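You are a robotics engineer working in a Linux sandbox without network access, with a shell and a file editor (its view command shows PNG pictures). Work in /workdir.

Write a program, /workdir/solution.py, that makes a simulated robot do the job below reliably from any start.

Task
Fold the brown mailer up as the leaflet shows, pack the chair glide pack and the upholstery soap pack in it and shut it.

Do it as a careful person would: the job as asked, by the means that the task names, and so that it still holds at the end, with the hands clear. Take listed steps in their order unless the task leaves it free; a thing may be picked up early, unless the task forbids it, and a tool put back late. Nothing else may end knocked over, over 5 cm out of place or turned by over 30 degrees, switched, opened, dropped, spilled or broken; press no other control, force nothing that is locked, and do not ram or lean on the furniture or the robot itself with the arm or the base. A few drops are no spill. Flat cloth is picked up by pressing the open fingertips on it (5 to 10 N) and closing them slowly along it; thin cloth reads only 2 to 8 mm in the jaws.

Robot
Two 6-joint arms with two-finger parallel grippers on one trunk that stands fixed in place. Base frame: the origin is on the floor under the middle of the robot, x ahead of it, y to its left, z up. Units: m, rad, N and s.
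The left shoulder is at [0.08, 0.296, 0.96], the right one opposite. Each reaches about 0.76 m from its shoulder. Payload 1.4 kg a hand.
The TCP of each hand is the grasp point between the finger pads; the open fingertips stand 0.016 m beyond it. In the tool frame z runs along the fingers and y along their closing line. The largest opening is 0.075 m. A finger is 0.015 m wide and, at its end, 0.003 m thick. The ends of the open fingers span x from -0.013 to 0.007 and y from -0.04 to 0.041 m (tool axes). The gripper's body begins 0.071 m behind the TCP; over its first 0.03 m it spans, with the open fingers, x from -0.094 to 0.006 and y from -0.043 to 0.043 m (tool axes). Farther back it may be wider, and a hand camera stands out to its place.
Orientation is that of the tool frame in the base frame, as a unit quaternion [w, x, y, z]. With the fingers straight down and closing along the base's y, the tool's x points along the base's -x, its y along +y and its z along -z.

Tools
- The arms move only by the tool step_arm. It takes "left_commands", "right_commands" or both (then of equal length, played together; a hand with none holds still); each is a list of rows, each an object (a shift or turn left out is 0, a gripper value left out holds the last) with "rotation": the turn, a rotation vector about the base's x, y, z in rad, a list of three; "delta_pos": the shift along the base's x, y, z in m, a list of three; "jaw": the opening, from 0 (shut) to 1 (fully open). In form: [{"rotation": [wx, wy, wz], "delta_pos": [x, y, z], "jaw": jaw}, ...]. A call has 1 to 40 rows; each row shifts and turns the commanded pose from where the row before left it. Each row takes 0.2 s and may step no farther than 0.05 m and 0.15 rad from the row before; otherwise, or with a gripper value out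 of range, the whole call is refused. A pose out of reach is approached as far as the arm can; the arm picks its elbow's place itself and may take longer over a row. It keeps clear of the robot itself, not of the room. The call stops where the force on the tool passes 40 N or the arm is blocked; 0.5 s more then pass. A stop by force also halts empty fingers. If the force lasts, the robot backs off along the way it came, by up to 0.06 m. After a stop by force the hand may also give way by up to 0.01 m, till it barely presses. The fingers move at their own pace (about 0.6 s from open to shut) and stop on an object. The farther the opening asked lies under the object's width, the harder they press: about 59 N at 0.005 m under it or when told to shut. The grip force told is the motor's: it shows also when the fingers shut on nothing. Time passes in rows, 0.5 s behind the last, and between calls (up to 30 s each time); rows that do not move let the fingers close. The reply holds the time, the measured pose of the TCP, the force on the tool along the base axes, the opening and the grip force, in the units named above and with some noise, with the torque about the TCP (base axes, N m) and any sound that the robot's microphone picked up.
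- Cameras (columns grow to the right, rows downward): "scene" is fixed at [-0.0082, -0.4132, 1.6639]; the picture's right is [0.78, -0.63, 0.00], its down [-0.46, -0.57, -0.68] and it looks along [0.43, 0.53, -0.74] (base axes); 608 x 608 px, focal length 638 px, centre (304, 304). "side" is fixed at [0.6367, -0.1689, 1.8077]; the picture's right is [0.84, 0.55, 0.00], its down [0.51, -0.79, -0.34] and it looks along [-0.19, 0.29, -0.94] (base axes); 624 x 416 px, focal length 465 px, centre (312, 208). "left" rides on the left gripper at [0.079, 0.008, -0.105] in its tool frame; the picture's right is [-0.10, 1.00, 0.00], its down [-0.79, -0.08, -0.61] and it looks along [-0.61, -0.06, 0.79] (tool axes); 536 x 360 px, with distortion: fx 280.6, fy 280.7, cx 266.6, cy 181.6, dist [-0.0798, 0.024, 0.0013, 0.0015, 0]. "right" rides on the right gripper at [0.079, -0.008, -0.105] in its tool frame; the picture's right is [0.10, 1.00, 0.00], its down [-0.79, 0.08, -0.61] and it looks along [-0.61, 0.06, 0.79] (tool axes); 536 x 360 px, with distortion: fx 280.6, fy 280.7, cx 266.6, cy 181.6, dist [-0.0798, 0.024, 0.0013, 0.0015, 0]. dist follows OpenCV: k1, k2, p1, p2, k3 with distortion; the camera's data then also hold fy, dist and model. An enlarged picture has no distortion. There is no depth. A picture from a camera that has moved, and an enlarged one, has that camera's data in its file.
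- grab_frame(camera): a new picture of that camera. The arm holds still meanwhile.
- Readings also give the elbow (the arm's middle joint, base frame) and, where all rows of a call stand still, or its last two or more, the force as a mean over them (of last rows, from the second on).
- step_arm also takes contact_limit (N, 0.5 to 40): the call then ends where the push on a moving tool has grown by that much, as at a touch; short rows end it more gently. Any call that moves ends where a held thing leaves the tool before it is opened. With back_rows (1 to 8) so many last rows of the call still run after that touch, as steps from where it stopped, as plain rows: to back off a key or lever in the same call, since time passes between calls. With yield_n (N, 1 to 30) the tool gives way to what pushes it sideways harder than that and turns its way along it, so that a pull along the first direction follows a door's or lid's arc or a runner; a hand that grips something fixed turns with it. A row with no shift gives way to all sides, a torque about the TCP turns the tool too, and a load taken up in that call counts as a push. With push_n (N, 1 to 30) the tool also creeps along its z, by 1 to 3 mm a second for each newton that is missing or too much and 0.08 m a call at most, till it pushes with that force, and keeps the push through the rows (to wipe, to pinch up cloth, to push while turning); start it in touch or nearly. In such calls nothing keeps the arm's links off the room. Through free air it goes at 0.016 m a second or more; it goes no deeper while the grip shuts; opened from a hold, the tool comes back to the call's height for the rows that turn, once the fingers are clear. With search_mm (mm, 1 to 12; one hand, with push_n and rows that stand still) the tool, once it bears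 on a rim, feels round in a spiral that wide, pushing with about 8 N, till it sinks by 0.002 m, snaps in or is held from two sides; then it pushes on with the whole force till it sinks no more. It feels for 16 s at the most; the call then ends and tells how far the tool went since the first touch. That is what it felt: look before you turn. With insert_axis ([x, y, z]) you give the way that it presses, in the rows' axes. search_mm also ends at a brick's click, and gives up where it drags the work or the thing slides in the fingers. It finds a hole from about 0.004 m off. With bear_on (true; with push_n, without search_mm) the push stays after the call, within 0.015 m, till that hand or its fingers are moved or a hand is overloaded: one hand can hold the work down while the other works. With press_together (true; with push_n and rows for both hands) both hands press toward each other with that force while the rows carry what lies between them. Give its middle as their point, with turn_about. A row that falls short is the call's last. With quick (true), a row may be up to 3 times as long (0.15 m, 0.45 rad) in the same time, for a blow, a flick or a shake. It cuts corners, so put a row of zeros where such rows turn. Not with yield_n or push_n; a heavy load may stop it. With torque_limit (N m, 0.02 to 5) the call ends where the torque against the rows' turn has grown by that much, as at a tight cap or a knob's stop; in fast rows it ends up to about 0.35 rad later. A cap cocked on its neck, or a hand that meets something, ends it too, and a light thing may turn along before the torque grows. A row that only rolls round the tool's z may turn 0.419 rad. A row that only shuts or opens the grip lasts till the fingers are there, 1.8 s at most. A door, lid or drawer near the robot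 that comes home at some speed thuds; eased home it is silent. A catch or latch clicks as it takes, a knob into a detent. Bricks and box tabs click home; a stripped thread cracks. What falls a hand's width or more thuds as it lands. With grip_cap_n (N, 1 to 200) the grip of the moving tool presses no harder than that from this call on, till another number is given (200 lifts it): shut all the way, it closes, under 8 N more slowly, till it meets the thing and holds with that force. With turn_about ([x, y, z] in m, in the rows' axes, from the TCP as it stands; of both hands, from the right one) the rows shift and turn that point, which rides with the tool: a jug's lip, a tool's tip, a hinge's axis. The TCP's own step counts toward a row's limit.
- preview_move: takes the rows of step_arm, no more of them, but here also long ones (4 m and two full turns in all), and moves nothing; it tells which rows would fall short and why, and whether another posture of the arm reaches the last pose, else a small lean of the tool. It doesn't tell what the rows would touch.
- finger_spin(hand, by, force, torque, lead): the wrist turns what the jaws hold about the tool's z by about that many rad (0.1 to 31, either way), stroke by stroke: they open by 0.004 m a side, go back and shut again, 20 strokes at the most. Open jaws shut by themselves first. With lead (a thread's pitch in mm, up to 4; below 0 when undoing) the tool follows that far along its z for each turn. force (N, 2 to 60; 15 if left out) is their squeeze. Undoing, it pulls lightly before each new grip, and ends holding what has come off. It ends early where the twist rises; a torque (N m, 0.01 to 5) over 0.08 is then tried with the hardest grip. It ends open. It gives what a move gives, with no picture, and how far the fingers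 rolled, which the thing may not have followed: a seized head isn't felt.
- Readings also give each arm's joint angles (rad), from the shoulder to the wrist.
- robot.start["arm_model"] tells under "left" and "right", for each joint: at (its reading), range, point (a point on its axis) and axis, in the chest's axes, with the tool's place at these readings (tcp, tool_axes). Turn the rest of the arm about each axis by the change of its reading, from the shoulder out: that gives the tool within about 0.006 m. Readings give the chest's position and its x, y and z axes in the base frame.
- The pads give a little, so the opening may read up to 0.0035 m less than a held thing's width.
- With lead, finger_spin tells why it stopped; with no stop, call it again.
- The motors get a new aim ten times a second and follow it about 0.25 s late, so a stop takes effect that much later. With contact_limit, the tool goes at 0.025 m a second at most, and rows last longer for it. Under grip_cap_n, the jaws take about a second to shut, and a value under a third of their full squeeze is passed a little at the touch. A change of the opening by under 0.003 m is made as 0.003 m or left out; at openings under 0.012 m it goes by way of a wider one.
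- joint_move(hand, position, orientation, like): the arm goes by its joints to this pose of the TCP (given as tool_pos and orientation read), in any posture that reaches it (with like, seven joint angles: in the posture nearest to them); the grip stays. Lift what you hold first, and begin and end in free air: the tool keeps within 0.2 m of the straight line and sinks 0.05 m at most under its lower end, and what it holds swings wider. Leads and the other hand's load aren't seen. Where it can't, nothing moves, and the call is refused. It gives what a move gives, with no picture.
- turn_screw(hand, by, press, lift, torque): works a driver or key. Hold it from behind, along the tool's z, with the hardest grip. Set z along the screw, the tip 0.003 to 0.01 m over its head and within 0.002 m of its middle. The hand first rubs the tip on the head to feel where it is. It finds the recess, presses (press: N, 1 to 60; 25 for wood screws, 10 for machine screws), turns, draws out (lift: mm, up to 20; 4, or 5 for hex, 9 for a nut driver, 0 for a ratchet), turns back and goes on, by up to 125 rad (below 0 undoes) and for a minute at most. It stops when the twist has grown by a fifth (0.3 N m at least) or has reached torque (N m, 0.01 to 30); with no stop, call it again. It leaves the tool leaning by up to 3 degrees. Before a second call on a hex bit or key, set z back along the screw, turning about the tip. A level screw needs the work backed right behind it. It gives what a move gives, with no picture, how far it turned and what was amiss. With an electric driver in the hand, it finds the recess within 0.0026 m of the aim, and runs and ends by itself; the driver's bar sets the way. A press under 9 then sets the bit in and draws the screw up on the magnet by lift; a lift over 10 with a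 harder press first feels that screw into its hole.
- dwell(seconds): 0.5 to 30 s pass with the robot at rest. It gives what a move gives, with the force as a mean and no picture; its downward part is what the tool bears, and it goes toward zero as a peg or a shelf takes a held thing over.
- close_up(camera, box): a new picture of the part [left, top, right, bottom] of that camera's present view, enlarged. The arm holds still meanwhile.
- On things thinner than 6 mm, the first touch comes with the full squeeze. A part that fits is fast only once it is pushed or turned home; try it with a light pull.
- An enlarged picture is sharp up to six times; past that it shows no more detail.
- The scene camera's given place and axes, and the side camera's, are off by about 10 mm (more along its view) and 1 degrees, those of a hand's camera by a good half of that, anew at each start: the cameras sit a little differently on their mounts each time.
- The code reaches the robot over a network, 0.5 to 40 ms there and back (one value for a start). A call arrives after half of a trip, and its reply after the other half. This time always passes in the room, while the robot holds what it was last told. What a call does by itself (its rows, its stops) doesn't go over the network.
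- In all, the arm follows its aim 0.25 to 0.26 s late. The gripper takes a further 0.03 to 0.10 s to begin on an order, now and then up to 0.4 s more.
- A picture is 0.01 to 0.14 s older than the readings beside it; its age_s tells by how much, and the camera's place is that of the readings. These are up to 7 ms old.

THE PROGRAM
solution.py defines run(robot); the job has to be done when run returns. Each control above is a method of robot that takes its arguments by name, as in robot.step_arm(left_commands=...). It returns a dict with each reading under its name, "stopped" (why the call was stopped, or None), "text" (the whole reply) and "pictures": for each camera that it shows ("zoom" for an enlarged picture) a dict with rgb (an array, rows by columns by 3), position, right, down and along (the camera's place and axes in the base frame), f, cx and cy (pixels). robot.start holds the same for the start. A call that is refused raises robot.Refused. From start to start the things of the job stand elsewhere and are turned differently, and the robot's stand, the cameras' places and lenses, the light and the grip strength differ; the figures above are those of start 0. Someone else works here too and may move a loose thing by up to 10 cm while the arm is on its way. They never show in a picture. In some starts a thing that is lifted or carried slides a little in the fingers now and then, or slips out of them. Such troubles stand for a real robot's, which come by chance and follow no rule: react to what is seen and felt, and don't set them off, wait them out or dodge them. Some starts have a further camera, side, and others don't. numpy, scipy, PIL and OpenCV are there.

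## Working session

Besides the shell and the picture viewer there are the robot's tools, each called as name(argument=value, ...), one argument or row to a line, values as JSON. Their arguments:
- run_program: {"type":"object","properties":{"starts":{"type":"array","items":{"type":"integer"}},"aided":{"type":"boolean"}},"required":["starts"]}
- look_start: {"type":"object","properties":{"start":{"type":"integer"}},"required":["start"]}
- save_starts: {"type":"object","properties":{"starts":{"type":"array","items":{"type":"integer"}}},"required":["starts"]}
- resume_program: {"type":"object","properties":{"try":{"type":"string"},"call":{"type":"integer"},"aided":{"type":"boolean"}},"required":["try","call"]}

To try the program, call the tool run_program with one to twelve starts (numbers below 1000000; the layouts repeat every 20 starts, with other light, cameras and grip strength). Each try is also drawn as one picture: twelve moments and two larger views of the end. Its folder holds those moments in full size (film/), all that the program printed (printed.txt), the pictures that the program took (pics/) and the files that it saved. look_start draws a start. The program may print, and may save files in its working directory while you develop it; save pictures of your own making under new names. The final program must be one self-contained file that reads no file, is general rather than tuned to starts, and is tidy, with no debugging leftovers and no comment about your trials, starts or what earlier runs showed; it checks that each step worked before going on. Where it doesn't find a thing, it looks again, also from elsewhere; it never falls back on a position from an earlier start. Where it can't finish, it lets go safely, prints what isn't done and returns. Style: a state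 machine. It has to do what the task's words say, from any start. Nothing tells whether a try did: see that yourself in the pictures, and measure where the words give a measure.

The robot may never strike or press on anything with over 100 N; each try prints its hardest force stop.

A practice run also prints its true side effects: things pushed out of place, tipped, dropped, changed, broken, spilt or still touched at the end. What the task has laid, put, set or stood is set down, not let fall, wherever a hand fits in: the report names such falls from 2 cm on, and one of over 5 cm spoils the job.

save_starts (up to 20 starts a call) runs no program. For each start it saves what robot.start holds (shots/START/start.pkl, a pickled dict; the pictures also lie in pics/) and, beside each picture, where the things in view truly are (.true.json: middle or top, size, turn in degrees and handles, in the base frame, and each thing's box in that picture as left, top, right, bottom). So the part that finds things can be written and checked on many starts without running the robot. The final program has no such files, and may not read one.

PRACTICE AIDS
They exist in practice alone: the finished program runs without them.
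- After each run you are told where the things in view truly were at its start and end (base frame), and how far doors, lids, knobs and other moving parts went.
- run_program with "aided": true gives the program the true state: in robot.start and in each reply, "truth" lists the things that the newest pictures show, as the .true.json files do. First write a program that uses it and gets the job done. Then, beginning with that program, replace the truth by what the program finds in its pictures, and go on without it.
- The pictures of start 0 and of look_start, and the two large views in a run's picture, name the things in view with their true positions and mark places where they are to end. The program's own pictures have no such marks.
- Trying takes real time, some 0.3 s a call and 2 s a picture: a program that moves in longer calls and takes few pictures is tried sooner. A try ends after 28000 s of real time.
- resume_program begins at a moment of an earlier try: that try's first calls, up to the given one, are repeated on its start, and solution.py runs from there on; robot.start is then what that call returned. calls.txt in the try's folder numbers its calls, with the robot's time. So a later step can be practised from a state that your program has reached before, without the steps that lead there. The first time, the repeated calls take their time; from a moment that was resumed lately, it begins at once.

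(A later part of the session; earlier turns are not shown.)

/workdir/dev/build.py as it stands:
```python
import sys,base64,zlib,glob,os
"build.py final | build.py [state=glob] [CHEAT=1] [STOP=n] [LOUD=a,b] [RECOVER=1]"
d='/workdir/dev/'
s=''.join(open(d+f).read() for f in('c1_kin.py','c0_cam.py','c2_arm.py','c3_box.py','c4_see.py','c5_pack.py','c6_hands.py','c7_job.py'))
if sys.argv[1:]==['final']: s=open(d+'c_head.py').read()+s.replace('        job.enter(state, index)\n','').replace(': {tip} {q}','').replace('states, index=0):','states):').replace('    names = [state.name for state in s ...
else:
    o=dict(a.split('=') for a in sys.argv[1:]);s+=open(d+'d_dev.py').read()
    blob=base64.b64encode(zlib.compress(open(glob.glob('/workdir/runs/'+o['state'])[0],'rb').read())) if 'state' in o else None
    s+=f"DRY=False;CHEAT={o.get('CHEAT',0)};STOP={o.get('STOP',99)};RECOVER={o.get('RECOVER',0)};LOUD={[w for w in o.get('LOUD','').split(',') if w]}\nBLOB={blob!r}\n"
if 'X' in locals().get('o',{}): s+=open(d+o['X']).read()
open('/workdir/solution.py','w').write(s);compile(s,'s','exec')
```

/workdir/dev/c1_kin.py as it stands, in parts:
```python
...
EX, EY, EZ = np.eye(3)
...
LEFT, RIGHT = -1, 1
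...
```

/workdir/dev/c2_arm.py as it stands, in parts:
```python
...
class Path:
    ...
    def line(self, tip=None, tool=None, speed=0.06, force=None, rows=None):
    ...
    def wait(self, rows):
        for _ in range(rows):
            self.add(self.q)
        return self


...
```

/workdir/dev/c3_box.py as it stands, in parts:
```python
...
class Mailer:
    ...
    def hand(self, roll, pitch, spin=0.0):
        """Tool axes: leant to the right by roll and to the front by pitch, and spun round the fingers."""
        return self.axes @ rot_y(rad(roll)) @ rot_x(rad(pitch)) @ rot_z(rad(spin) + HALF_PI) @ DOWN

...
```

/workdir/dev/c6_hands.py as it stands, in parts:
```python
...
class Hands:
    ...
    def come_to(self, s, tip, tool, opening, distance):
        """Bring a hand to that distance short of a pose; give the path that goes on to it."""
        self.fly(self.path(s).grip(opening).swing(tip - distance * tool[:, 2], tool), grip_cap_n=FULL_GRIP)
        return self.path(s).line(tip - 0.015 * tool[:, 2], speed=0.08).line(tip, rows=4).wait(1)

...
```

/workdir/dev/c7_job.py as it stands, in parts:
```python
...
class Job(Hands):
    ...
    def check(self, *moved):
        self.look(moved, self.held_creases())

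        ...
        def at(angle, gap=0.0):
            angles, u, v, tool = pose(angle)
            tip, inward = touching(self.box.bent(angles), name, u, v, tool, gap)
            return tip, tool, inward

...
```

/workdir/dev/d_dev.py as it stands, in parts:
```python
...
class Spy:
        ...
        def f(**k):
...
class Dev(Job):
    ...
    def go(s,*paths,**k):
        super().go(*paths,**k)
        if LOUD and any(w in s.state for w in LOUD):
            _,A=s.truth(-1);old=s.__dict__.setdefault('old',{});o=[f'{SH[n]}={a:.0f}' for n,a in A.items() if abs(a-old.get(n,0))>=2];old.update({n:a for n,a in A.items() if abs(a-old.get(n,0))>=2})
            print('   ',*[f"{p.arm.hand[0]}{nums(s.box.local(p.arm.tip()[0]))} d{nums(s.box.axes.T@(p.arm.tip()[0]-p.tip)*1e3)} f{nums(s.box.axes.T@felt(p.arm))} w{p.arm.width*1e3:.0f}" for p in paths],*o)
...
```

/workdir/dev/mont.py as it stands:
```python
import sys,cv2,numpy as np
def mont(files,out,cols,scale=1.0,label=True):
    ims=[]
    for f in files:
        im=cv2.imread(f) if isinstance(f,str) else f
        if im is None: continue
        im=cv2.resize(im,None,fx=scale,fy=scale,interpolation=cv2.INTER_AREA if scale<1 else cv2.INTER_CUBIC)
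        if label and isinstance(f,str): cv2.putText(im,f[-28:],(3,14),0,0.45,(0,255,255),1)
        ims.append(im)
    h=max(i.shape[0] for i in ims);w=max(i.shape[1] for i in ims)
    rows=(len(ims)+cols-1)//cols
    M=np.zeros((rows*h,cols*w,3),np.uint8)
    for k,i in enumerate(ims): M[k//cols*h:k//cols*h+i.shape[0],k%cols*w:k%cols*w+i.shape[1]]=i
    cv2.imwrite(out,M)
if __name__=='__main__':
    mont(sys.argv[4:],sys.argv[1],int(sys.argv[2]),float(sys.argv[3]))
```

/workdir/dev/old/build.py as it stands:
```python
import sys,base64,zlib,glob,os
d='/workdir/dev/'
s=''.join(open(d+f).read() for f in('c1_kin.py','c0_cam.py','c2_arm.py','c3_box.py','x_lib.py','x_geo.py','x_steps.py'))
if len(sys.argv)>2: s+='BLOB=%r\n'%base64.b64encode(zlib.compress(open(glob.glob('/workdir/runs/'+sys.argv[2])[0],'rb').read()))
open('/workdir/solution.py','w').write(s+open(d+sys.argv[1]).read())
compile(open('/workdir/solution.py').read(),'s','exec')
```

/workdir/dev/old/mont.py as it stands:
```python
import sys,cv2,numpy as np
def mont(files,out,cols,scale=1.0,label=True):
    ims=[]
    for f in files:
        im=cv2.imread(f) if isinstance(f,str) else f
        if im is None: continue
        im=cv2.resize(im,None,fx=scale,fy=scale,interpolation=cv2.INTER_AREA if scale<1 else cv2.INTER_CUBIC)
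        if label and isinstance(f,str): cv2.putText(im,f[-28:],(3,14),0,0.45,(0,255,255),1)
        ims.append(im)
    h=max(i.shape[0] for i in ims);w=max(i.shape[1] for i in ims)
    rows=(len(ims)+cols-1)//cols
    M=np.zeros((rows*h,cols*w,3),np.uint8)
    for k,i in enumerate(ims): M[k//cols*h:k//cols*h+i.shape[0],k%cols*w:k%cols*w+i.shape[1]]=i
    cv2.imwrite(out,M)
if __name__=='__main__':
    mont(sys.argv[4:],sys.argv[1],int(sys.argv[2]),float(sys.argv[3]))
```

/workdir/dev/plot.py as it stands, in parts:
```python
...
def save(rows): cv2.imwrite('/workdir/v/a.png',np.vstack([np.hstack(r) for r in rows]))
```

run_program(
  starts=[30,28],
  aided=true,
)

```text
start 30: the program ran to its end; ended at 670 s after 211 calls; force stops 0; side effects: mailer front is still touched; picture: runs/088_start30/film.png
truly, at the start (base frame, m): brown mailer middle [0.357, 0.26, 0.741], turned -91.0 degrees; chair glide pack middle [0.608, -0.143, 0.749], turned 125.0 degrees; brown mailer inside top [0.361, 0.26, 0.743], turned -91.0 degrees; upholstery soap pack middle [0.599, -0.032, 0.749], turned 128.0 degrees; brown mailer front wall middle [0.269, 0.261, 0.741], turned to 0.0 degrees (shut 90.0, open 0.0); brown mailer left front ear middle [0.271, 0.376, 0.741], turned to -0.0 degrees (shut 90.0, open 0.0); brown mailer right front ear middle [0.269, 0.146, 0.741], turned to -0.0 degrees (shut 90.0, open 0.0); brown mailer left outer wall middle [0.358, 0.385, 0.741], turned to -0.0 degrees (shut 90.0, open 0.0); brown mailer right outer wall middle [0.355, 0.135, 0.741], turned to -0.0 degrees (shut 90.0, open 0.0); brown mailer back wall middle [0.445, 0.259, 0.741], turned to -0.0 degrees (shut 90.0, open 0.0); brown mailer left wall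 top middle [0.358, 0.42, 0.741], turned to 0.0 degrees (shut 90.0, open 0.0); brown mailer right wall top middle [0.355, 0.1, 0.741], turned to 0.0 degrees (shut 90.0, open 0.0); brown mailer left back ear middle [0.444, 0.374, 0.741], turned to 0.0 degrees (shut 90.0, open 0.0); brown mailer right back ear middle [0.442, 0.144, 0.741], turned to 0.0 degrees (shut 90.0, open 0.0); brown mailer left inner wall middle [0.359, 0.454, 0.741], turned to 0.0 degrees (shut 90.0, open 0.0); brown mailer right inner wall middle [0.355, 0.066, 0.741], turned to 0.0 degrees (shut 90.0, open 0.0)
truly, at the end (base frame, m): brown mailer middle [0.452, 0.202, 0.742], turned -88.0 degrees; chair glide pack middle [0.608, -0.143, 0.749], turned 125.0 degrees; brown mailer inside top [0.456, 0.202, 0.744], turned -88.0 degrees; upholstery soap pack middle [0.599, -0.032, 0.749], turned 128.0 degrees; brown mailer right front ear middle [0.397, 0.086, 0.773], turned to 0.9 degrees (shut 90.0, open 0.0); brown mailer front wall middle [0.393, 0.2, 0.774], turned to 85.5 degrees (shut 90.0, open 0.0); brown mailer right outer wall middle [0.456, 0.077, 0.742], turned to 0.5 degrees (shut 90.0, open 0.0); brown mailer right wall top middle [0.457, 0.044, 0.746], turned to 58.2 degrees (shut 90.0, open 0.0); brown mailer right inner wall middle [0.458, 0.027, 0.775], turned to 0.8 degrees (shut 90.0, open 0.0); brown mailer right back ear middle [0.517, 0.089, 0.771], turned to -0.8 degrees (shut 90.0, open 0.0); brown mailer back wall middle [0.513, 0.204, 0.773], turned to 82.5 degrees (shut 90.0, open 0.0); brown mailer left wall top middle [0.45, 0.292, 0.806], turned to 69.4 degrees (shut 90.0, open 0.0); brown mailer left lid wing middle [0.522, 0.31, 0.859], turned to 0.0 degrees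 (shut 90.0, open 0.0); brown mailer left front ear middle [0.415, 0.291, 0.775], turned to 89.5 degrees (shut 90.0, open 0.0); brown mailer right lid wing middle [0.529, 0.099, 0.859], turned to 0.0 degrees (shut 90.0, open 0.0); brown mailer left inner wall middle [0.449, 0.289, 0.777], turned to 109.2 degrees (shut 90.0, open 0.0)
truly, parts that move: brown mailer front wall turns from 90 (shut) to 0 (open) degrees: 0 at the start, 0 to 89.4 on the way, 85.5 at the end; brown mailer left front ear turns from 90 (shut) to 0 (open) degrees: -0 at the start, -0 to 168.2 on the way, 89.5 at the end; brown mailer right front ear turns from 90 (shut) to 0 (open) degrees: -0 at the start, -0 to 1.4 on the way, 0.9 at the end; brown mailer left outer wall turns from 90 (shut) to 0 (open) degrees: -0 at the start, -9.1 to 90.4 on the way, 89.8 at the end; brown mailer right outer wall turns from 90 (shut) to 0 (open) degrees: -0 at the start, -0 to 2.5 on the way, 0.5 at the end; brown mailer back wall turns from 90 (shut) to 0 (open) degrees: -0 at the start, -0.6 to 140.2 on the way, 82.5 at the end; brown mailer left wall top turns from 90 (shut) to 0 (open) degrees: 0 at the start, 0 to 101.1 on the way, 69.4 at the end; brown mailer right wall top turns from 90 (shut) to 0 (open) degrees: 0 at the start, 0 to 112.9 on the way, 58.2 at the end
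[0] find the mailer call 0 t0
  gauge (4,-2,-1) 0.3 mat [0.486 0.29  0.739]
[1] lay it ready call 17 t50
  look8 540/578 moved(0,-6)y-0.4  | err(-2,-2)y0.3 
[2] calibrate call 24 t70
  gauge (1,-1,2) 0.3 mat [0.486 0.29  0.742]
  look27 539/566 moved(-0,-2)y0.0  | err(-0,-2)y0.0 
[3] raise the right flap call 63 t178
  look28 528/559 moved(-0,0)y-0.0 rt=63 ri=-6 | err(-0,-1)y0.0 rt:60 ri:1
[4] make room on the left call 75 t214
  look29 512/542 moved(-18,-1)y-0.2  | err(0,-2)y-0.5 ri:1
[4] make room on the left call 82 t232
  look30 512/570 moved(-8,0)y-0.2  | err(0,-1)y-0.5 ri:1
[5] raise the left flap call 89 t250
  look31 519/563 moved(-1,1)y-0.0 lt=56 li=7 | err(0,-2)y-0.6 rt:59 ri:1 lt:30 li:37
[6] fold the front and back walls call 101 t284
  pinch 1.9 (-1,-1,-0)
  look32 561/621 moved(-6,1)y0.6 F=29 B=79 lt=49 li=13 | err(-1,-1)y0.2 ri:1 lt:29 li:37
[7] fold the left back ear call 123 t383
  look33 512/580 moved(1,0)y0.3 B=61 lbe=97 lw=1 | err(0,-1)y-0.6 ri:1 lbe:94 lw:0 lt:29 li:37
[8] fold the left front ear call 135 t433
  pinch 2.5 (-13,11,20)
  look34 380/416 moved(-3,12)y-0.7 B=68 lt=39 li=22 | err(2,-3)y-0.4 lt:29 li:36
  look35 378/412 moved(0,-0)y0.2 lfe=106 | err(2,-2)y-0.2 rfe:1 lfe:101 lt:29 li:36
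[9] fold the left flap call 150 t488
  look36 343/384 moved(-0,0)y0.2 lt=58 li=48 | err(1,-2)y-0.0 rfe:1 lt:59
[10] stand the back wall up for the left wall call 158 t521
  look37 343/389 moved(2,1)y-0.7 B=82 lt=54 li=52 | err(2,-2)y0.3 B:82 rfe:1 rt:58 lt:59 li:44
[11] lock the left wall call 165 t543
  look38 337/387 moved(6,5)y-1.6 B=80 lo=-0 lt=57 li=89 | err(2,-1)y-0.4 B:81 rfe:1 lt:59 li:44
[11] lock the left wall call 180 t588
  stop stopped in row 6 (left hand): the held thing left the tool; the commanded pose is now the 
  look39 299/350 moved(0,1)y1.3 B=82 lo=84 lt=90 li=98 | err(1,-0)y-0.1 B:82 rfe:1 lt:69
[11] lock the left wall call 196 t632
  stop stopped in row 6 (left hand): the held thing left the tool; the commanded pose is now the 
  look40 289/346 moved(5,9)y-0.1 B=81 lo=84 lt=86 li=103 | err(1,0)y-0.3 tilt1 B:82 rfe:1 lt:69 li:109
RESULT ['lock the left wall', 'fold the right back ear', 'fold the right front ear', 'fold the right flap', 'stand the back wall up for the right wall', 'lock the right wall', 'pack the chair glide pack', 'pack the upholstery soap pack', 'fold the left wing', 'fold the tuck flap', 'fold the right wing', 'shut the lid']
end L:0 T:0 rw:0 lw:0
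calls 211 t670 real 787

start 28: the program ran to its end; ended at 1309 s after 414 calls; force stops 0; side effects: none; picture: runs/088_start28/film.png
truly, at the start (base frame, m): brown mailer middle [0.298, 0.15, 0.741], turned -83.0 degrees; chair glide pack middle [0.54, -0.163, 0.749], turned 112.0 degrees; brown mailer inside top [0.302, 0.15, 0.743], turned -83.0 degrees; upholstery soap pack middle [0.444, -0.12, 0.749], turned 74.0 degrees; brown mailer left back ear middle [0.37, 0.274, 0.741], turned to 0.0 degrees (shut 90.0, open 0.0); brown mailer left outer wall middle [0.283, 0.274, 0.741], turned to -0.0 degrees (shut 90.0, open 0.0); brown mailer back wall middle [0.385, 0.16, 0.741], turned to -0.0 degrees (shut 90.0, open 0.0); brown mailer left wall top middle [0.279, 0.308, 0.741], turned to 0.0 degrees (shut 90.0, open 0.0); brown mailer left inner wall middle [0.275, 0.342, 0.741], turned to 0.0 degrees (shut 90.0, open 0.0); brown mailer left front ear middle [0.198, 0.254, 0.741], turned to -0.0 degrees (shut 90.0, open 0.0); brown mailer left lid wing middle [0.459, 0.275, 0.741], turned to 0.0 degrees (shut 90.0, open 0.0); brown mailer front wall middle [0.211, 0.139, 0.741], turned to 0.0 degrees (shut 90.0, open 0.0); brown mailer lid middle [0.471, 0.17, 0.741], turned to -0.0 degrees (shut 90.0, open 0.0); brown mailer right back ear middle [0.397, 0.046, 0.741], turned to 0.0 degrees (shut 90.0, open 0.0); teal lint roller middle [0.4, 0.455, 0.832], turned -90.0 degrees; brown mailer right outer wall middle [0.312, 0.025, 0.741], turned to -0.0 degrees (shut 90.0, open 0.0)
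truly, at the end (base frame, m): brown mailer middle [0.425, 0.071, 0.741], turned -90.0 degrees; chair glide pack middle [0.43, 0.109, 0.752], turned 1.0 degrees; brown mailer inside top [0.429, 0.071, 0.743], turned -90.0 degrees; upholstery soap pack middle [0.426, 0.041, 0.752], turned 1.0 degrees; brown mailer left wall top middle [0.425, 0.161, 0.805], turned to 83.1 degrees (shut 90.0, open 0.0); brown mailer right wall top middle [0.425, -0.019, 0.805], turned to 84.4 degrees (shut 90.0, open 0.0); brown mailer left outer wall middle [0.425, 0.165, 0.773], turned to 89.6 degrees (shut 90.0, open 0.0); brown mailer left front ear middle [0.393, 0.161, 0.772], turned to 89.5 degrees (shut 90.0, open 0.0); brown mailer right outer wall middle [0.425, -0.022, 0.773], turned to 89.6 degrees (shut 90.0, open 0.0); brown mailer left lid wing middle [0.426, 0.154, 0.779], turned to 89.1 degrees (shut 90.0, open 0.0); brown mailer left inner wall middle [0.425, 0.158, 0.774], turned to 96.2 degrees (shut 90.0, open 0.0); brown mailer right front ear middle [0.393, -0.019, 0.772], turned to 90.0 degrees (shut 90.0, open 0.0); brown mailer right inner wall middle [0.425, -0.015, 0.774], turned to 94.9 degrees (shut 90.0, open 0.0); brown mailer right lid wing middle [0.426, -0.01, 0.779], turned to 91.5 degrees (shut 90.0, open 0.0); brown mailer left back ear middle [0.456, 0.161, 0.771], turned to 89.5 degrees (shut 90.0, open 0.0); brown mailer right back ear middle [0.456, -0.019, 0.771], turned to 90.1 degrees (shut 90.0, open 0.0)
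truly, parts that move: brown mailer left back ear turns from 90 (shut) to 0 (open) degrees: 0 at the start, -9 to 156.6 on the way, 89.5 at the end; brown mailer left outer wall turns from 90 (shut) to 0 (open) degrees: -0 at the start, -0.2 to 90 on the way, 89.6 at the end; brown mailer back wall turns from 90 (shut) to 0 (open) degrees: -0 at the start, -2.3 to 140.5 on the way, 91.2 at the end; brown mailer left wall top turns from 90 (shut) to 0 (open) degrees: 0 at the start, 0 to 156.6 on the way, 83.1 at the end; brown mailer left inner wall turns from 90 (shut) to 0 (open) degrees: 0 at the start, 0 to 110.9 on the way, 96.2 at the end; brown mailer left front ear turns from 90 (shut) to 0 (open) degrees: -0 at the start, -0 to 162 on the way, 89.5 at the end; brown mailer left lid wing turns from 90 (shut) to 0 (open) degrees: 0 at the start, 0 to 154 on the way, 89.1 at the end; brown mailer front wall turns from 90 (shut) to 0 (open) degrees: 0 at the start, 0 to 90.5 on the way, 89.2 at the end
flap call 194 t648
  look40 313/338 moved(0,-0)y0.2 lt=73 li=32 | err(0,0)y0.5 lt:94 li:6
[10] stand the back wall up for the left wall call 202 t683
  look41 299/348 moved(1,1)y-0.4 B=82 | err(0,1)y0.1 B:82 lt:94 li:6
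[11] lock the left wall call 209 t705
  look42 270/309 moved(3,2)y-1.3 B=82 lo=90 lt=64 li=127 | err(0,1)y-0.2 B:82 lt:70 li:109
[11] lock the left wall call 224 t750
  heard click, click
  look43 251/316 moved(2,2)y-1.0 L=-2 | err(0,1)y-0.1 
[12] fold the right back ear call 239 t789
  look44 579/679 moved(-0,1)y-0.0  | err(0,1)y-0.2 
  pinch 2.2 (0,-0,1)
  look45 267/343 moved(5,-1)y-1.9 rt=63 ri=-9 | err(-1,-0)y-0.2 rt:56 ri:1
  look46 311/364 moved(-3,-1)y0.3 rbe=103 rw=0 | err(-2,-1)y0.1 rw:-1 rt:56 ri:1
[13] fold the right front ear call 259 t854
  look47 287/332 moved(0,1)y-0.2 rfe=98 | err(-1,1)y0.9 rfe:96 rt:56 ri:1
[14] fold the right flap call 267 t887
  look48 296/333 moved(-1,-1)y0.0 rt=121 ri=-23 | err(-1,-0)y-0.1 rt:94 ri:2
[16] lock the right wall call 275 t920
  stop stopped in row 6 (right hand): the held thing left the tool; the commanded pose is now the
  heard click, click
  look49 241/283 moved(-3,2)y0.6  | err(-2,0)y0.6 
[17] pack the chair glide pack call 291 t960
  look52 532/599 moved(2,14)y0.7  | err(-1,3)y0.5 
  pack [ 0.546 -0.152] -69 fit0.93 32 err(-1,8,0) y-1
  pack [ 0.542 -0.15 ] -68 fit0.97 32 err(-4,5,0) y-0
  inside True fit0.95 (-37,-0,12) y91  true(-38,2,12) y89
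  look58 535/613 moved(0,-1)y-0.1  | err(0,2)y0.3 
[18] pack the upholstery soap pack call 316 t1020
  pack [ 0.452 -0.133] -101 fit0.85 32 err(-4,5,0) y-2
  pack [ 0.449 -0.132] -100 fit0.90 32 err(-4,2,0) y-0
  inside True fit0.96 (29,-0,12) y91  true(29,-0,12) y90
  look64 546/614 moved(0,0)y-0.0  | err(0,2)y0.3 
[19] fold the left wing call 334 t1063
  pinch 8.8 (1,-1,2)
  look65 249/366 moved(10,6)y-1.5  | err(3,1)y0.3 tilt1 
  look66 286/367 moved(2,-2)y-1.3 T=-3 lw=91 | err(2,-1)y-0.1 tilt1 lw:92
[20] fold the tuck flap call 347 t1112
  look67 551/628 moved(-3,2)y0.6  | err(-0,2)y0.5 
  pinch 8.8 (2,2,2)
  look68 295/357 moved(-0,-2)y-0.0  | err(-3,-1)y0.7 
  pinch 2.2 (3,1,4)
  look69 271/355 moved(-4,0)y1.0 T=60 | err(-3,-2)y0.7 
[21] fold the right wing call 366 t1181
  look70 295/369 moved(-1,-3)y-0.1 rw=91 | err(-2,-3)y0.6 rw:92 lw:86
[22] shut the lid call 374 t1218
  look71 543/647 moved(1,4)y-0.5  | err(-1,2)y0.0 
  look72 562/622 moved(-1,-1)y0.3 L=86 | err(-1,1)y0.3 
RESULT []
end L:91 T:88 rw:92 lw:89
calls 414 t1309 real 1559
```

```bash
cd /workdir; sed -n 1,45p runs/088_start28/printed.txt; ls runs/088_start30 | head -80 | tr '\n' ' '; sed -n 88,102p runs/088_start30/calls.txt | cut -c1-250
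```

```text
[0] find the mailer call 0 t0
  gauge (-2,6,-1) 0.8 mat [0.382 0.154 0.739]
[1] lay it ready call 17 t56
  look8 450/496 moved(-2,-1)y1.5  | err(2,0)y-0.2 
[2] calibrate call 24 t76
  gauge (-3,6,1) 0.3 mat [0.382 0.154 0.741]
  look27 461/482 moved(0,0)y-0.1  | err(0,0)y-0.1 
[3] raise the right flap call 63 t182
  look28 464/486 moved(-0,0)y0.0 rt=-1 | err(0,1)y-0.1 rt:-1
[3] raise the right flap call 75 t218
  look29 464/483 moved(-0,-0)y-0.1 rt=0 | err(0,0)y-0.2 rt:-0
[3] raise the right flap call 87 t253
  look30 453/470 moved(-1,-0)y0.1 rt=61 ri=-8 | err(-1,0)y-0.0 rt:56 ri:1
[4] make room on the left call 99 t288
  look31 455/491 moved(-19,1)y1.6  | err(-1,1)y0.4 rt:55 ri:1
[4] make room on the left call 106 t308
  look32 451/487 moved(-9,0)y1.6  | err(-1,1)y0.3 rt:55 ri:1
[5] raise the left flap call 113 t326
  look33 448/462 moved(-1,1)y-0.0 lt=20 | err(0,1)y0.3 rt:55 ri:1 lt:19
[5] raise the left flap call 125 t362
  look34 447/463 moved(-2,1)y-0.0 lt=49 li=5 | err(-0,1)y0.3 rt:55 ri:1 lt:50
[6] fold the front and back walls call 136 t391
  pinch 2.2 (1,-2,2)
  look35 LOST  | err(1,10)y2.7 tilt3 rt:54 ri:1
fold the front and back walls: the mailer was not seen where it should be
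  look36 359/590 moved(3,-3)y-1.0 F=29 B=81 L=3 T=-0 rfe=9 rbe=-0 rw=-2 ro=10 rt=53 ri=-9 lfe=-2 lbe=-3 lw=-1 lo=-0 lt=59 li=-3 | err(-7,-0)y0.6 tilt3 rfe:1 rbe:-1 rw:1 ro:2 rt:54 ri:1 lfe:1 lbe:-1 lw:0 lo:2 lt:50 li:6
[7] fold the left back ear call 168 t546
  look37 478/555 moved(-9,8)y-0.3 B=60 rfe=2 ro=3 rt=58 lbe=97 lw=1 lt=49 li=5 | err(-1,0)y0.3 ri:1 lbe:94 lw:0
[8] fold the left front ear call 180 t595
  pinch 2.2 (-13,14,14)
  look38 356/402 moved(-7,5)y0.3 B=66 | err(-0,-0)y0.1 ri:1
  look39 350/381 moved(1,0)y0.2 lfe=102 | err(0,1)y0.3 lfe:97
[9] fold the left flap call 194 t648
  look40 313/338 moved(0,-0)y0.2 lt=73 li=32 | err(0,0)y0.5 lt:94 li:6
[10] stand the back wall up for the left wall call 202 t683
  look41 299/348 moved(1,1)y-0.4 B=82 | err(0,1)y0.1 B:82 lt:94 li:6
[11] lock the left wall call 209 t705
  look42 270/309 moved(3,2)y-1.3 B=82 lo=90 lt=64 li=127 | err(0,1)y-0.2 B:82 lt:70 li:109
[11] lock the left wall call 224 t750
  heard click, click
  look43 251/316 moved(2,2)y-1.0 L=-2 | err(0,1)y-0.1 
[12] fold the right back ear call 239 t789
  look44 579/679 moved(-0,1)y-0.0  | err(0,1)y-0.2 
  pinch 2.2 (0,-0,1)
  look45 267/343 moved(5,-1)y-1.9 rt=63 ri=-9 | err(-1,-0)y-0.2 rt:56 ri:1
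001.cal 002.cal 003.cal 004.cal 005.cal 006.cal 007.cal 008.look 009.cal 010.cal 011.cal 012.cal 013.cal 014.cal 015.cal 016.cal 017.cal 018.cal 019.cal 020.cal 021.cal 022.cal 023.cal 024.cal 025.cal 026.cal 027.look 028.look 029.look 030.look 031.look 032.look 033.look 034.look 035.look 036.look 037.look 038.look 039.look 040.look 101.state 123.state 135.state 150.state 158.state 165.state 17.state 180.state 196.state 24.state 63.state 75.state 82.state 89.state calls.txt film film.png pics printed.txt solution.py 88 247.8 s grab_frame
89 250.3 s dwell
90 252.5 s step_arm
91 255.8 s step_arm
92 257.6 s step_arm
93 266.4 s step_arm
94 270.5 s step_arm
95 273.2 s step_arm
96 275.6 s step_arm
97 278.2 s step_arm
98 280.6 s step_arm
99 280.6 s grab_frame
100 280.7 s grab_frame
101 284.5 s dwell
102 286.1 s step_arm
```

View /workdir/runs/088_start30/film.png

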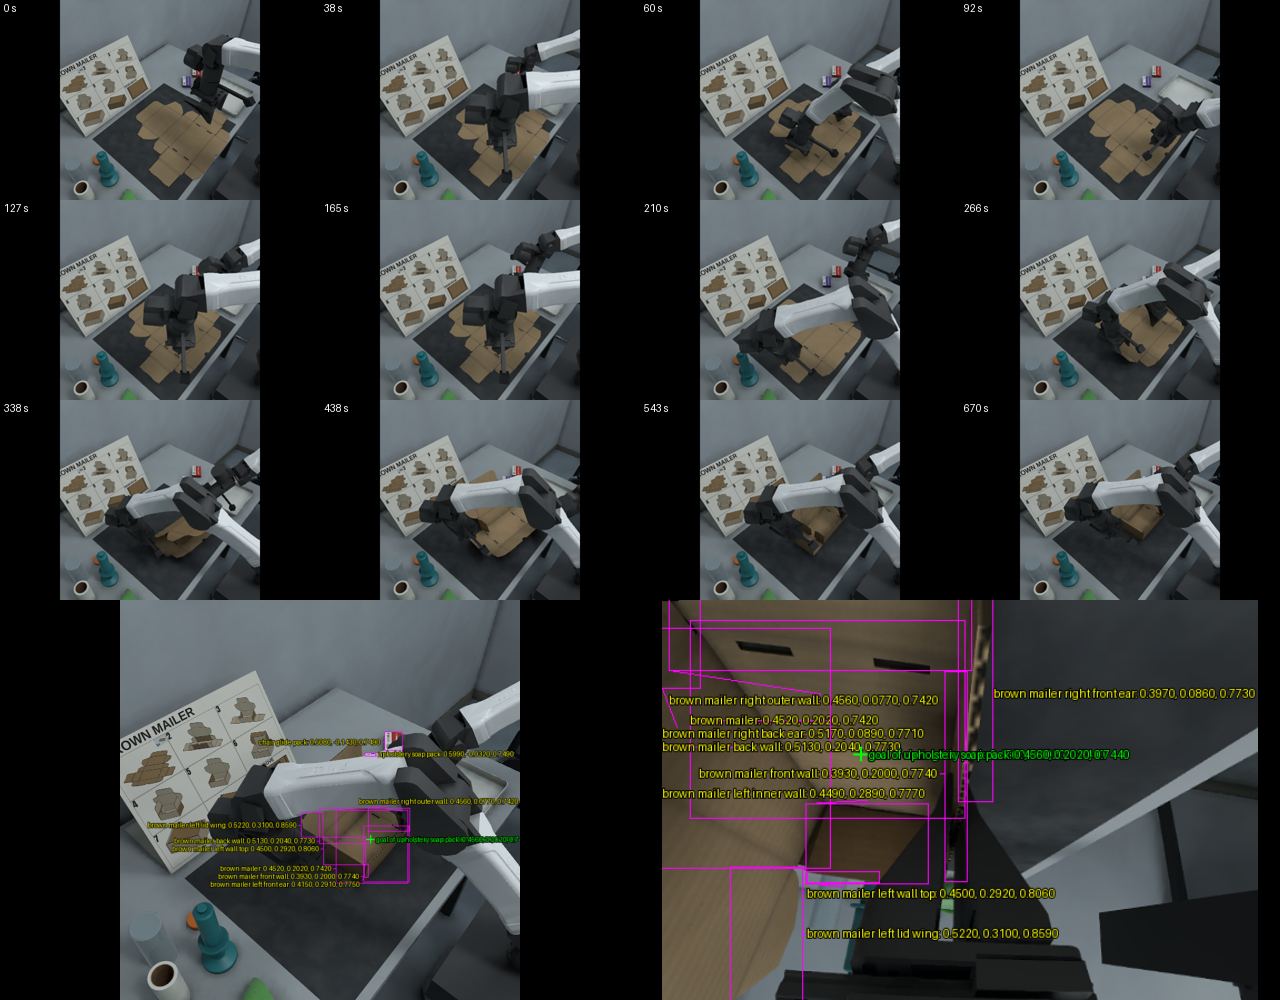

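```bash
cd /workdir/runs; for r in 088_start30 088_start28; do ls -l --time-style=full-iso $r/printed.txt $r/solution.py $r/film.png $r/001.cal; done; nproc; sed -n 163,212p 088_start30/calls.txt | cut -c1-100 | tr '\n' ';'; cat /workdir/dev/m.sh; cat /workdir/dev/lk.py; ls 088_start30/pics | head -5;  ls 088_start30/pics | wc -l
```

```text
-rw-r--r-- 1 agent agent  324266 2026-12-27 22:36:51.869860485 +0000 088_start30/001.cal
-rw-r--r-- 1 agent agent 1074560 1970-01-01 00:00:00.000000000 +0000 088_start30/film.png
-rw-r--r-- 1 agent agent    2467 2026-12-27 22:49:55.565900851 +0000 088_start30/printed.txt
-rw-r--r-- 1 agent agent  100766 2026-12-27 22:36:44.168685034 +0000 088_start30/solution.py
-rw-r--r-- 1 agent agent  378971 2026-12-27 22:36:52.133860499 +0000 088_start28/001.cal
-rw-r--r-- 1 agent agent 1084169 1970-01-01 00:00:00.000000000 +0000 088_start28/film.png
-rw-r--r-- 1 agent agent    4286 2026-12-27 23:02:46.833940576 +0000 088_start28/printed.txt
-rw-r--r-- 1 agent agent  100766 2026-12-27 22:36:44.246388359 +0000 088_start28/solution.py
2
163 539.0 s grab_frame;164 539.1 s grab_frame;165 543.2 s dwell;166 546.0 s step_arm;167 547.9 s step_arm;168 550.5 s step_arm;169 554.5 s step_arm;170 560.7 s step_arm;171 562.5 s step_arm;172 564.6 s step_arm;173 566.7 s step_arm;174 571.9 s step_arm;175 573.4 s step_arm;176 575.4 s step_arm;177 579.8 s step_arm;178 579.8 s grab_frame;179 579.9 s grab_frame;180 587.9 s dwell;181 590.6 s step_arm;182 592.6 s step_arm;183 595.1 s step_arm;184 599.1 s step_arm;185 605.4 s step_arm;186 607.3 s step_arm;187 608.0 s step_arm;188 610.1 s step_arm;189 612.3 s step_arm;190 616.8 s step_arm;191 618.6 s step_arm;192 620.5 s step_arm;193 625.0 s step_arm;194 625.0 s grab_frame;195 625.1 s grab_frame;196 632.5 s dwell;197 635.5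 s step_arm;198 637.5 s step_arm;199 640.0 s step_arm;200 644.0 s step_arm;201 650.3 s step_arm;202 652.1 s step_arm;203 652.9 s step_arm;204 655.0 s step_arm;205 657.1 s step_arm;206 661.8 s step_arm;207 663.5 s step_arm;208 665.5 s step_arm;209 669.6 s step_arm;210 669.7 s grab_frame;211 669.7 s grab_frame;#!/bin/bash
# m.sh run cols scale [from] : montage of the run's zoom pictures
d=$(ls -d /workdir/runs/$1*|head -1); cd $d/pics
f=$(for i in *.png; do n=$((10#${i%%_*})); if [ $n -ge ${4:-1} ] && [ $n -le ${5:-99999} ]; then echo $i; fi; done)
python3 /workdir/dev/mont.py /workdir/v/a.png $2 $3 $f; echo $f
from lib import *
"lk.py run n.. : draw looks: expected red, fitted green"
ims=[]
for a in sys.argv[2:]:
    d=load(glob.glob(f'/workdir/runs/{sys.argv[1]}*/{int(a):03d}.look')[0]);V=[View(*r) for r in d['raw']];exp=mk(Mailer,d['box'])
    t0=time.time();got=fit_mailer(exp,V,d['moved'],d['fixed']);t=time.time()-t0
    true=d['true'] and mk(Mailer,d['true']).bent({**(got or exp).angles,**d['A']})
    print(a,d['state'],d['moved'],'%.1fs'%t,got and (edge_support(got,V),true and true.local(got.centre)[:2]),'true supp',true and edge_support(true,V))
    print('   ',*[f'{n}:{exp.angles[n]:.0f}>{got.angles[n] if got else 0:.0f}'+(f"({d['A'][n]:.0f})" if n in d['A'] else '') for n in CREASES])
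    ims+=[draw(v,r[0],[exp,got or true]) for v,r in zip(V,d['raw'])]
sheet(ims,2)
000_left.json
000_left.png
000_right.json
000_right.png
000_scene.json
114
```

```bash
cd /workdir/dev; cat > x1.py <<'E'
def experiment(job):
    s=LEFT;job.state='lock'
    box=job.box
    for u,F in ((88,6),(88,12),(88,18)):
        top, tool = box.at(s*u, 0, 68), box.hand(s*20, 20, 0)
        path = job.come_to(s, top + 0.012 * EZ, tool, 0, 0.05)
        job.go(path.line(top, rows=4).wait(1))
        job.go(job.path(s).line(force=-F * EZ, rows=3).wait(3))
        job.robot.grab_frame(camera='right');job.go(job.path(s).wait(1))
        path=job.path(s).line(force=np.zeros(3),rows=2)
        job.go(path.line(top+0.02*EZ))
        if 'click' in job.heard: break
    job.check()
E
python3 build.py state='088_start30/196.state' X=x1.py LOUD=lock
```

```text
(no output)
```

resume_program(
  try="088_start30",
  call=196,
  aided=true,
)

```text
start 30: the program ran to its end; ended at 663 s after 21 calls; force stops 0; side effects: mailer front is still touched; picture: runs/089_start30/film.png
truly, at the start (base frame, m): brown mailer middle [0.357, 0.26, 0.741], turned -91.0 degrees; chair glide pack middle [0.608, -0.143, 0.749], turned 125.0 degrees; brown mailer inside top [0.361, 0.26, 0.743], turned -91.0 degrees; upholstery soap pack middle [0.599, -0.032, 0.749], turned 128.0 degrees; brown mailer front wall middle [0.269, 0.261, 0.741], turned to 0.0 degrees (shut 90.0, open 0.0); brown mailer left front ear middle [0.271, 0.376, 0.741], turned to -0.0 degrees (shut 90.0, open 0.0); brown mailer right front ear middle [0.269, 0.146, 0.741], turned to -0.0 degrees (shut 90.0, open 0.0); brown mailer left outer wall middle [0.358, 0.385, 0.741], turned to -0.0 degrees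 (shut 90.0, open 0.0); brown mailer right outer wall middle [0.355, 0.135, 0.741], turned to -0.0 degrees (shut 90.0, open 0.0); brown mailer back wall middle [0.445, 0.259, 0.741], turned to -0.0 degrees (shut 90.0, open 0.0); brown mailer left wall top middle [0.358, 0.42, 0.741], turned to 0.0 degrees (shut 90.0, open 0.0); brown mailer right wall top middle [0.355, 0.1, 0.741], turned to 0.0 degrees (shut 90.0, open 0.0); brown mailer left back ear middle [0.444, 0.374, 0.741], turned to 0.0 degrees (shut 90.0, open 0.0); brown mailer right back ear middle [0.442, 0.144, 0.741], turned to 0.0 degrees (shut 90.0, open 0.0); brown mailer left inner wall middle [0.359, 0.454, 0.741], turned to 0.0 degrees (shut 90.0, open 0.0); brown mailer right inner wall middle [0.355, 0.066, 0.741], turned to 0.0 degrees (shut 90.0, open 0.0)
truly, at the end (base frame, m): brown mailer middle [0.444, 0.208, 0.742], turned -88.0 degrees; chair glide pack middle [0.608, -0.143, 0.749], turned 125.0 degrees; brown mailer inside top [0.448, 0.208, 0.743], turned -88.0 degrees; upholstery soap pack middle [0.599, -0.032, 0.749], turned 128.0 degrees; brown mailer right front ear middle [0.391, 0.091, 0.772], turned to 0.9 degrees (shut 90.0, open 0.0); brown mailer front wall middle [0.386, 0.206, 0.773], turned to 87.6 degrees (shut 90.0, open 0.0); brown mailer right outer wall middle [0.449, 0.083, 0.742], turned to 0.7 degrees (shut 90.0, open 0.0); brown mailer right wall top middle [0.45, 0.05, 0.745], turned to 58.2 degrees (shut 90.0, open 0.0); brown mailer right inner wall middle [0.451, 0.033, 0.775], turned to 0.8 degrees (shut 90.0, open 0.0); brown mailer right back ear middle [0.509, 0.096, 0.771], turned to -0.8 degrees (shut 90.0, open 0.0); brown mailer left lid wing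 middle [0.511, 0.316, 0.859], turned to 0.0 degrees (shut 90.0, open 0.0); brown mailer back wall middle [0.504, 0.211, 0.773], turned to 82.5 degrees (shut 90.0, open 0.0); brown mailer left wall top middle [0.44, 0.298, 0.806], turned to 69.8 degrees (shut 90.0, open 0.0); brown mailer right lid wing middle [0.52, 0.106, 0.859], turned to 0.0 degrees (shut 90.0, open 0.0); brown mailer left front ear middle [0.407, 0.297, 0.773], turned to 89.5 degrees (shut 90.0, open 0.0); brown mailer lid middle [0.515, 0.211, 0.858], turned to 0.5 degrees (shut 90.0, open 0.0)
truly, parts that move: brown mailer front wall turns from 90 (shut) to 0 (open) degrees: 0 at the start, 0 to 89.4 on the way, 87.6 at the end; brown mailer left front ear turns from 90 (shut) to 0 (open) degrees: -0 at the start, -0 to 168.2 on the way, 89.5 at the end; brown mailer right front ear turns from 90 (shut) to 0 (open) degrees: -0 at the start, -0 to 1.4 on the way, 0.9 at the end; brown mailer left outer wall turns from 90 (shut) to 0 (open) degrees: -0 at the start, -9.1 to 90.4 on the way, 89.7 at the end; brown mailer right outer wall turns from 90 (shut) to 0 (open) degrees: -0 at the start, -0 to 2.5 on the way, 0.7 at the end; brown mailer back wall turns from 90 (shut) to 0 (open) degrees: -0 at the start, -0.6 to 140.2 on the way, 82.5 at the end; brown mailer left wall top turns from 90 (shut) to 0 (open) degrees: 0 at the start, 0 to 101.1 on the way, 69.8 at the end; brown mailer right wall top turns from 90 (shut) to 0 (open) degrees: 0 at the start, 0 to 112.9 on the way, 58.2 at the end
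    l(-106,-17,124) d(-2,0,-0) f(0,0,0) w0 F=88 B=82 rt=58 lfe=90 lbe=90 lo=90 lt=70 li=109
    l(-90,-0,72) d(-2,-0,4) f(1,1,-2) w0
    l(-91,-2,70) d(-3,-2,2) f(1,1,-7) w0
    l(-91,-1,70) d(-3,-1,2) f(1,1,-7) w0
    l(-90,5,90) d(-2,5,2) f(0,-0,-0) w0
    l(-103,-17,125) d(1,0,1) f(0,0,-0) w0
    l(-89,-0,72) d(-1,-0,4) f(1,1,-1) w0
    l(-90,-2,70) d(-2,-2,2) f(1,1,-12) w0
    l(-90,-2,70) d(-2,-2,2) f(1,1,-12) w0
    l(-90,4,90) d(-2,4,2) f(0,0,0) w0
    l(-104,-15,126) d(0,2,1) f(0,0,-0) w0
    l(-90,-1,72) d(-2,-1,4) f(1,1,-1) w0
    l(-91,-3,69) d(-3,-3,1) f(1,1,-18) w0
    l(-91,-3,69) d(-3,-3,1) f(1,1,-18) w0
    l(-90,4,91) d(-2,4,3) f(1,-0,-1) w0
    l(-194,-20,136) d(1,0,1) f(0,-0,-0) w0
  look40 300/349 moved(-1,1)y0.4 lt=84 li=104 | err(1,0)y0.2 rfe:1 lt:70
```

```bash
cd /workdir/runs/089_start30; ls pics | grep png | tr '\n' ' '; ls ../088_start28/pics | grep png | sed -n 38,60p | tr '\n' ' '; grep -n grab ../088_start28/calls.txt | sed -n 38,60p | tr '\n' ' '
```

```text
244_right.png 250_right.png 256_right.png 260_left.png 261_right.png 134_left.png 135_right.png 142_left.png 143_right.png 155_left.png 156_right.png 168_left.png 169_right.png 193_left.png 194_right.png 201_left.png 202_right.png 204_left.png 205_right.png 218_left.png 219_right.png 226_left.png 227_right.png 234_left.png 235_right.png 243_left.png 244_right.png 250_left.png 123:123 357.5 s grab_frame 124:124 357.6 s grab_frame 134:134 386.8 s grab_frame 135:135 386.9 s grab_frame 156:156 485.3 s grab_frame 157:157 485.4 s grab_frame 163:163 506.0 s grab_frame 164:164 506.1 s grab_frame 166:166 514.8 s grab_frame 167:167 514.9 s grab_frame 178:178 590.0 s grab_frame 179:179 590.1 s grab_frame 185:185 611.3 s grab_frame 186:186 611.4 s grab_frame 192:192 644.4 s grab_frame 193:193 644.5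 s grab_frame 200:200 678.5 s grab_frame 201:201 678.6 s grab_frame 207:207 701.0 s grab_frame 208:208 701.0 s grab_frame 222:222 741.1 s grab_frame 223:223 741.2 s grab_frame 237:237 785.1 s grab_frame 
```

```bash
cd /workdir/runs; python3 - <<'E'
from PIL import Image
import glob
fs=['089_start30/pics/256_right.png']
l=sorted(glob.glob('088_start28/pics/*_right.png'));print([f[-13:-10] for f in l])
E
```

```text
['000', '014', '017', '020', '032', '060', '062', '065', '067', '070', '073', '075', '078', '083', '098', '112', '127', '135', '143', '156', '169', '194', '202', '205', '219', '227', '235', '244', '251', '267', '283', '290', '297', '305', '313', '322', '339', '347', '349', '351', '361', '365', '368', '370', '380', '384', '390', '398', '404', '409', '418', '426', '433', '469']
```

View /workdir/runs/089_start30/pics/256_right.png

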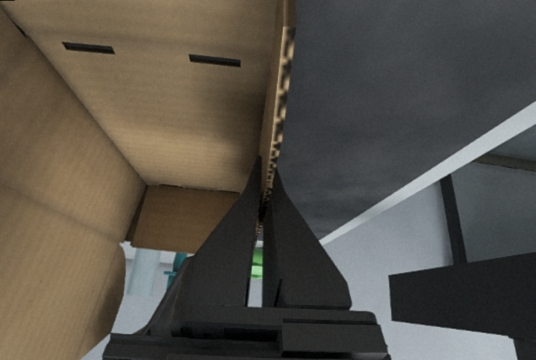

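```bash
cd /workdir/runs; python3 - <<'E'
from PIL import Image
fs=['089_start30/pics/256_right.png','088_start28/pics/251_right.png','088_start28/pics/267_right.png','088_start28/pics/244_right.png']
W=Image.new('RGB',(1280,800))
for k,f in enumerate(fs):
    W.paste(Image.open(f).crop((110,160,270,260)).resize((640,400),Image.BICUBIC).point(lambda v:min(255,v*1.5)),(k%2*640,k//2*400))
W.save('/workdir/v/a.png')
E
sed -n 209,240p 088_start28/calls.txt | tr '\n' ';'; ls /workdir/dev/old; ls /workdir/runs | tr '\n' ' '; grep -l "click" */printed.txt | tr '\n' ' '
```

```text
209 705.1 s dwell;210 708.1 s step_arm;211 710.1 s step_arm;212 712.6 s step_arm;213 716.6 s step_arm;214 722.9 s step_arm;215 724.6 s step_arm;216 726.8 s step_arm;217 728.9 s step_arm;218 733.5 s step_arm;219 735.2 s step_arm;220 737.3 s step_arm;221 741.1 s step_arm;222 741.1 s grab_frame;223 741.2 s grab_frame;224 749.6 s dwell;225 752.6 s step_arm;226 754.5 s step_arm;227 757.1 s step_arm;228 761.1 s step_arm;229 767.3 s step_arm;230 769.0 s step_arm;231 771.2 s step_arm;232 773.3 s step_arm;233 777.9 s step_arm;234 779.4 s step_arm;235 781.3 s step_arm;236 785.1 s step_arm;237 785.1 s grab_frame;238 785.2 s grab_frame;239 789.0 s dwell;240 790.2 s step_arm;an.py
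b.sh
base.py
build.py
c0_cam.py
c1_kin.py
c2_arm.py
c3_box.py
dry.py
e1.py
e10.py
e11.py
e12.py
e13.py
e14.py
e15.py
e16.py
e17.py
e18.py
e19.py
e2.py
e20.py
e21.py
e22.py
e23.py
e24.py
e25.py
e26.py
e27.py
e28.py
e29.py
e3.py
e30.py
e31.py
e32.py
e33.py
e34.py
e4.py
e5.py
e6.py
e7.py
e8.py
e9.py
fitcol.py
k0.py
k1.py
lab.py
lay.py
mont.py
plot.py
rect.py
stats.py
t.py
t2.py
t3.py
vis0.py
x_geo.py
x_lib.py
x_steps.py
002_start15 003_start9 004_start9 005_start9 006_start9 007_start9 008_start9 009_start9 010_start9 011_start9 012_start9 013_start9 014_start9 015_start9 016_start9 017_start9 018_start10 018_start9 019_start9 020_start9 021_start9 022_start9 023_start9 024_start9 025_start9 026_start9 027_start9 028_start9 029_start9 030_start9 031_start9 032_start9 033_start9 034_start9 035_start9 036_start9 037_start9 038_start9 039_start9 040_start9 041_start9 042_start9 043_start9 044_start9 045_start9 046_start9 047_start9 048_start9 049_start9 050_start9 051_start9 052_start9 053_start9 054_start9 055_start9 056_start9 057_start9 058_start9 059_start9 060_start9 061_start9 062_start9 063_start9 064_start10 064_start3 065_start3 066_start10 067_start10 068_start10 069_start3 070_start3 071_start10 072_start10 073_start10 074_start10 075_start10 076_start10 077_start10 078_start10 079_start10 080_start10 081_start10 082_start10 083_start10 084_start10 085_start25 086_start25 087_start25 088_start28 088_start30 089_start30 054_start9/printed.txt 056_start9/printed.txt 067_start10/printed.txt 079_start10/printed.txt 083_start10/printed.txt 087_start25/printed.txt 088_start28/printed.txt 
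```

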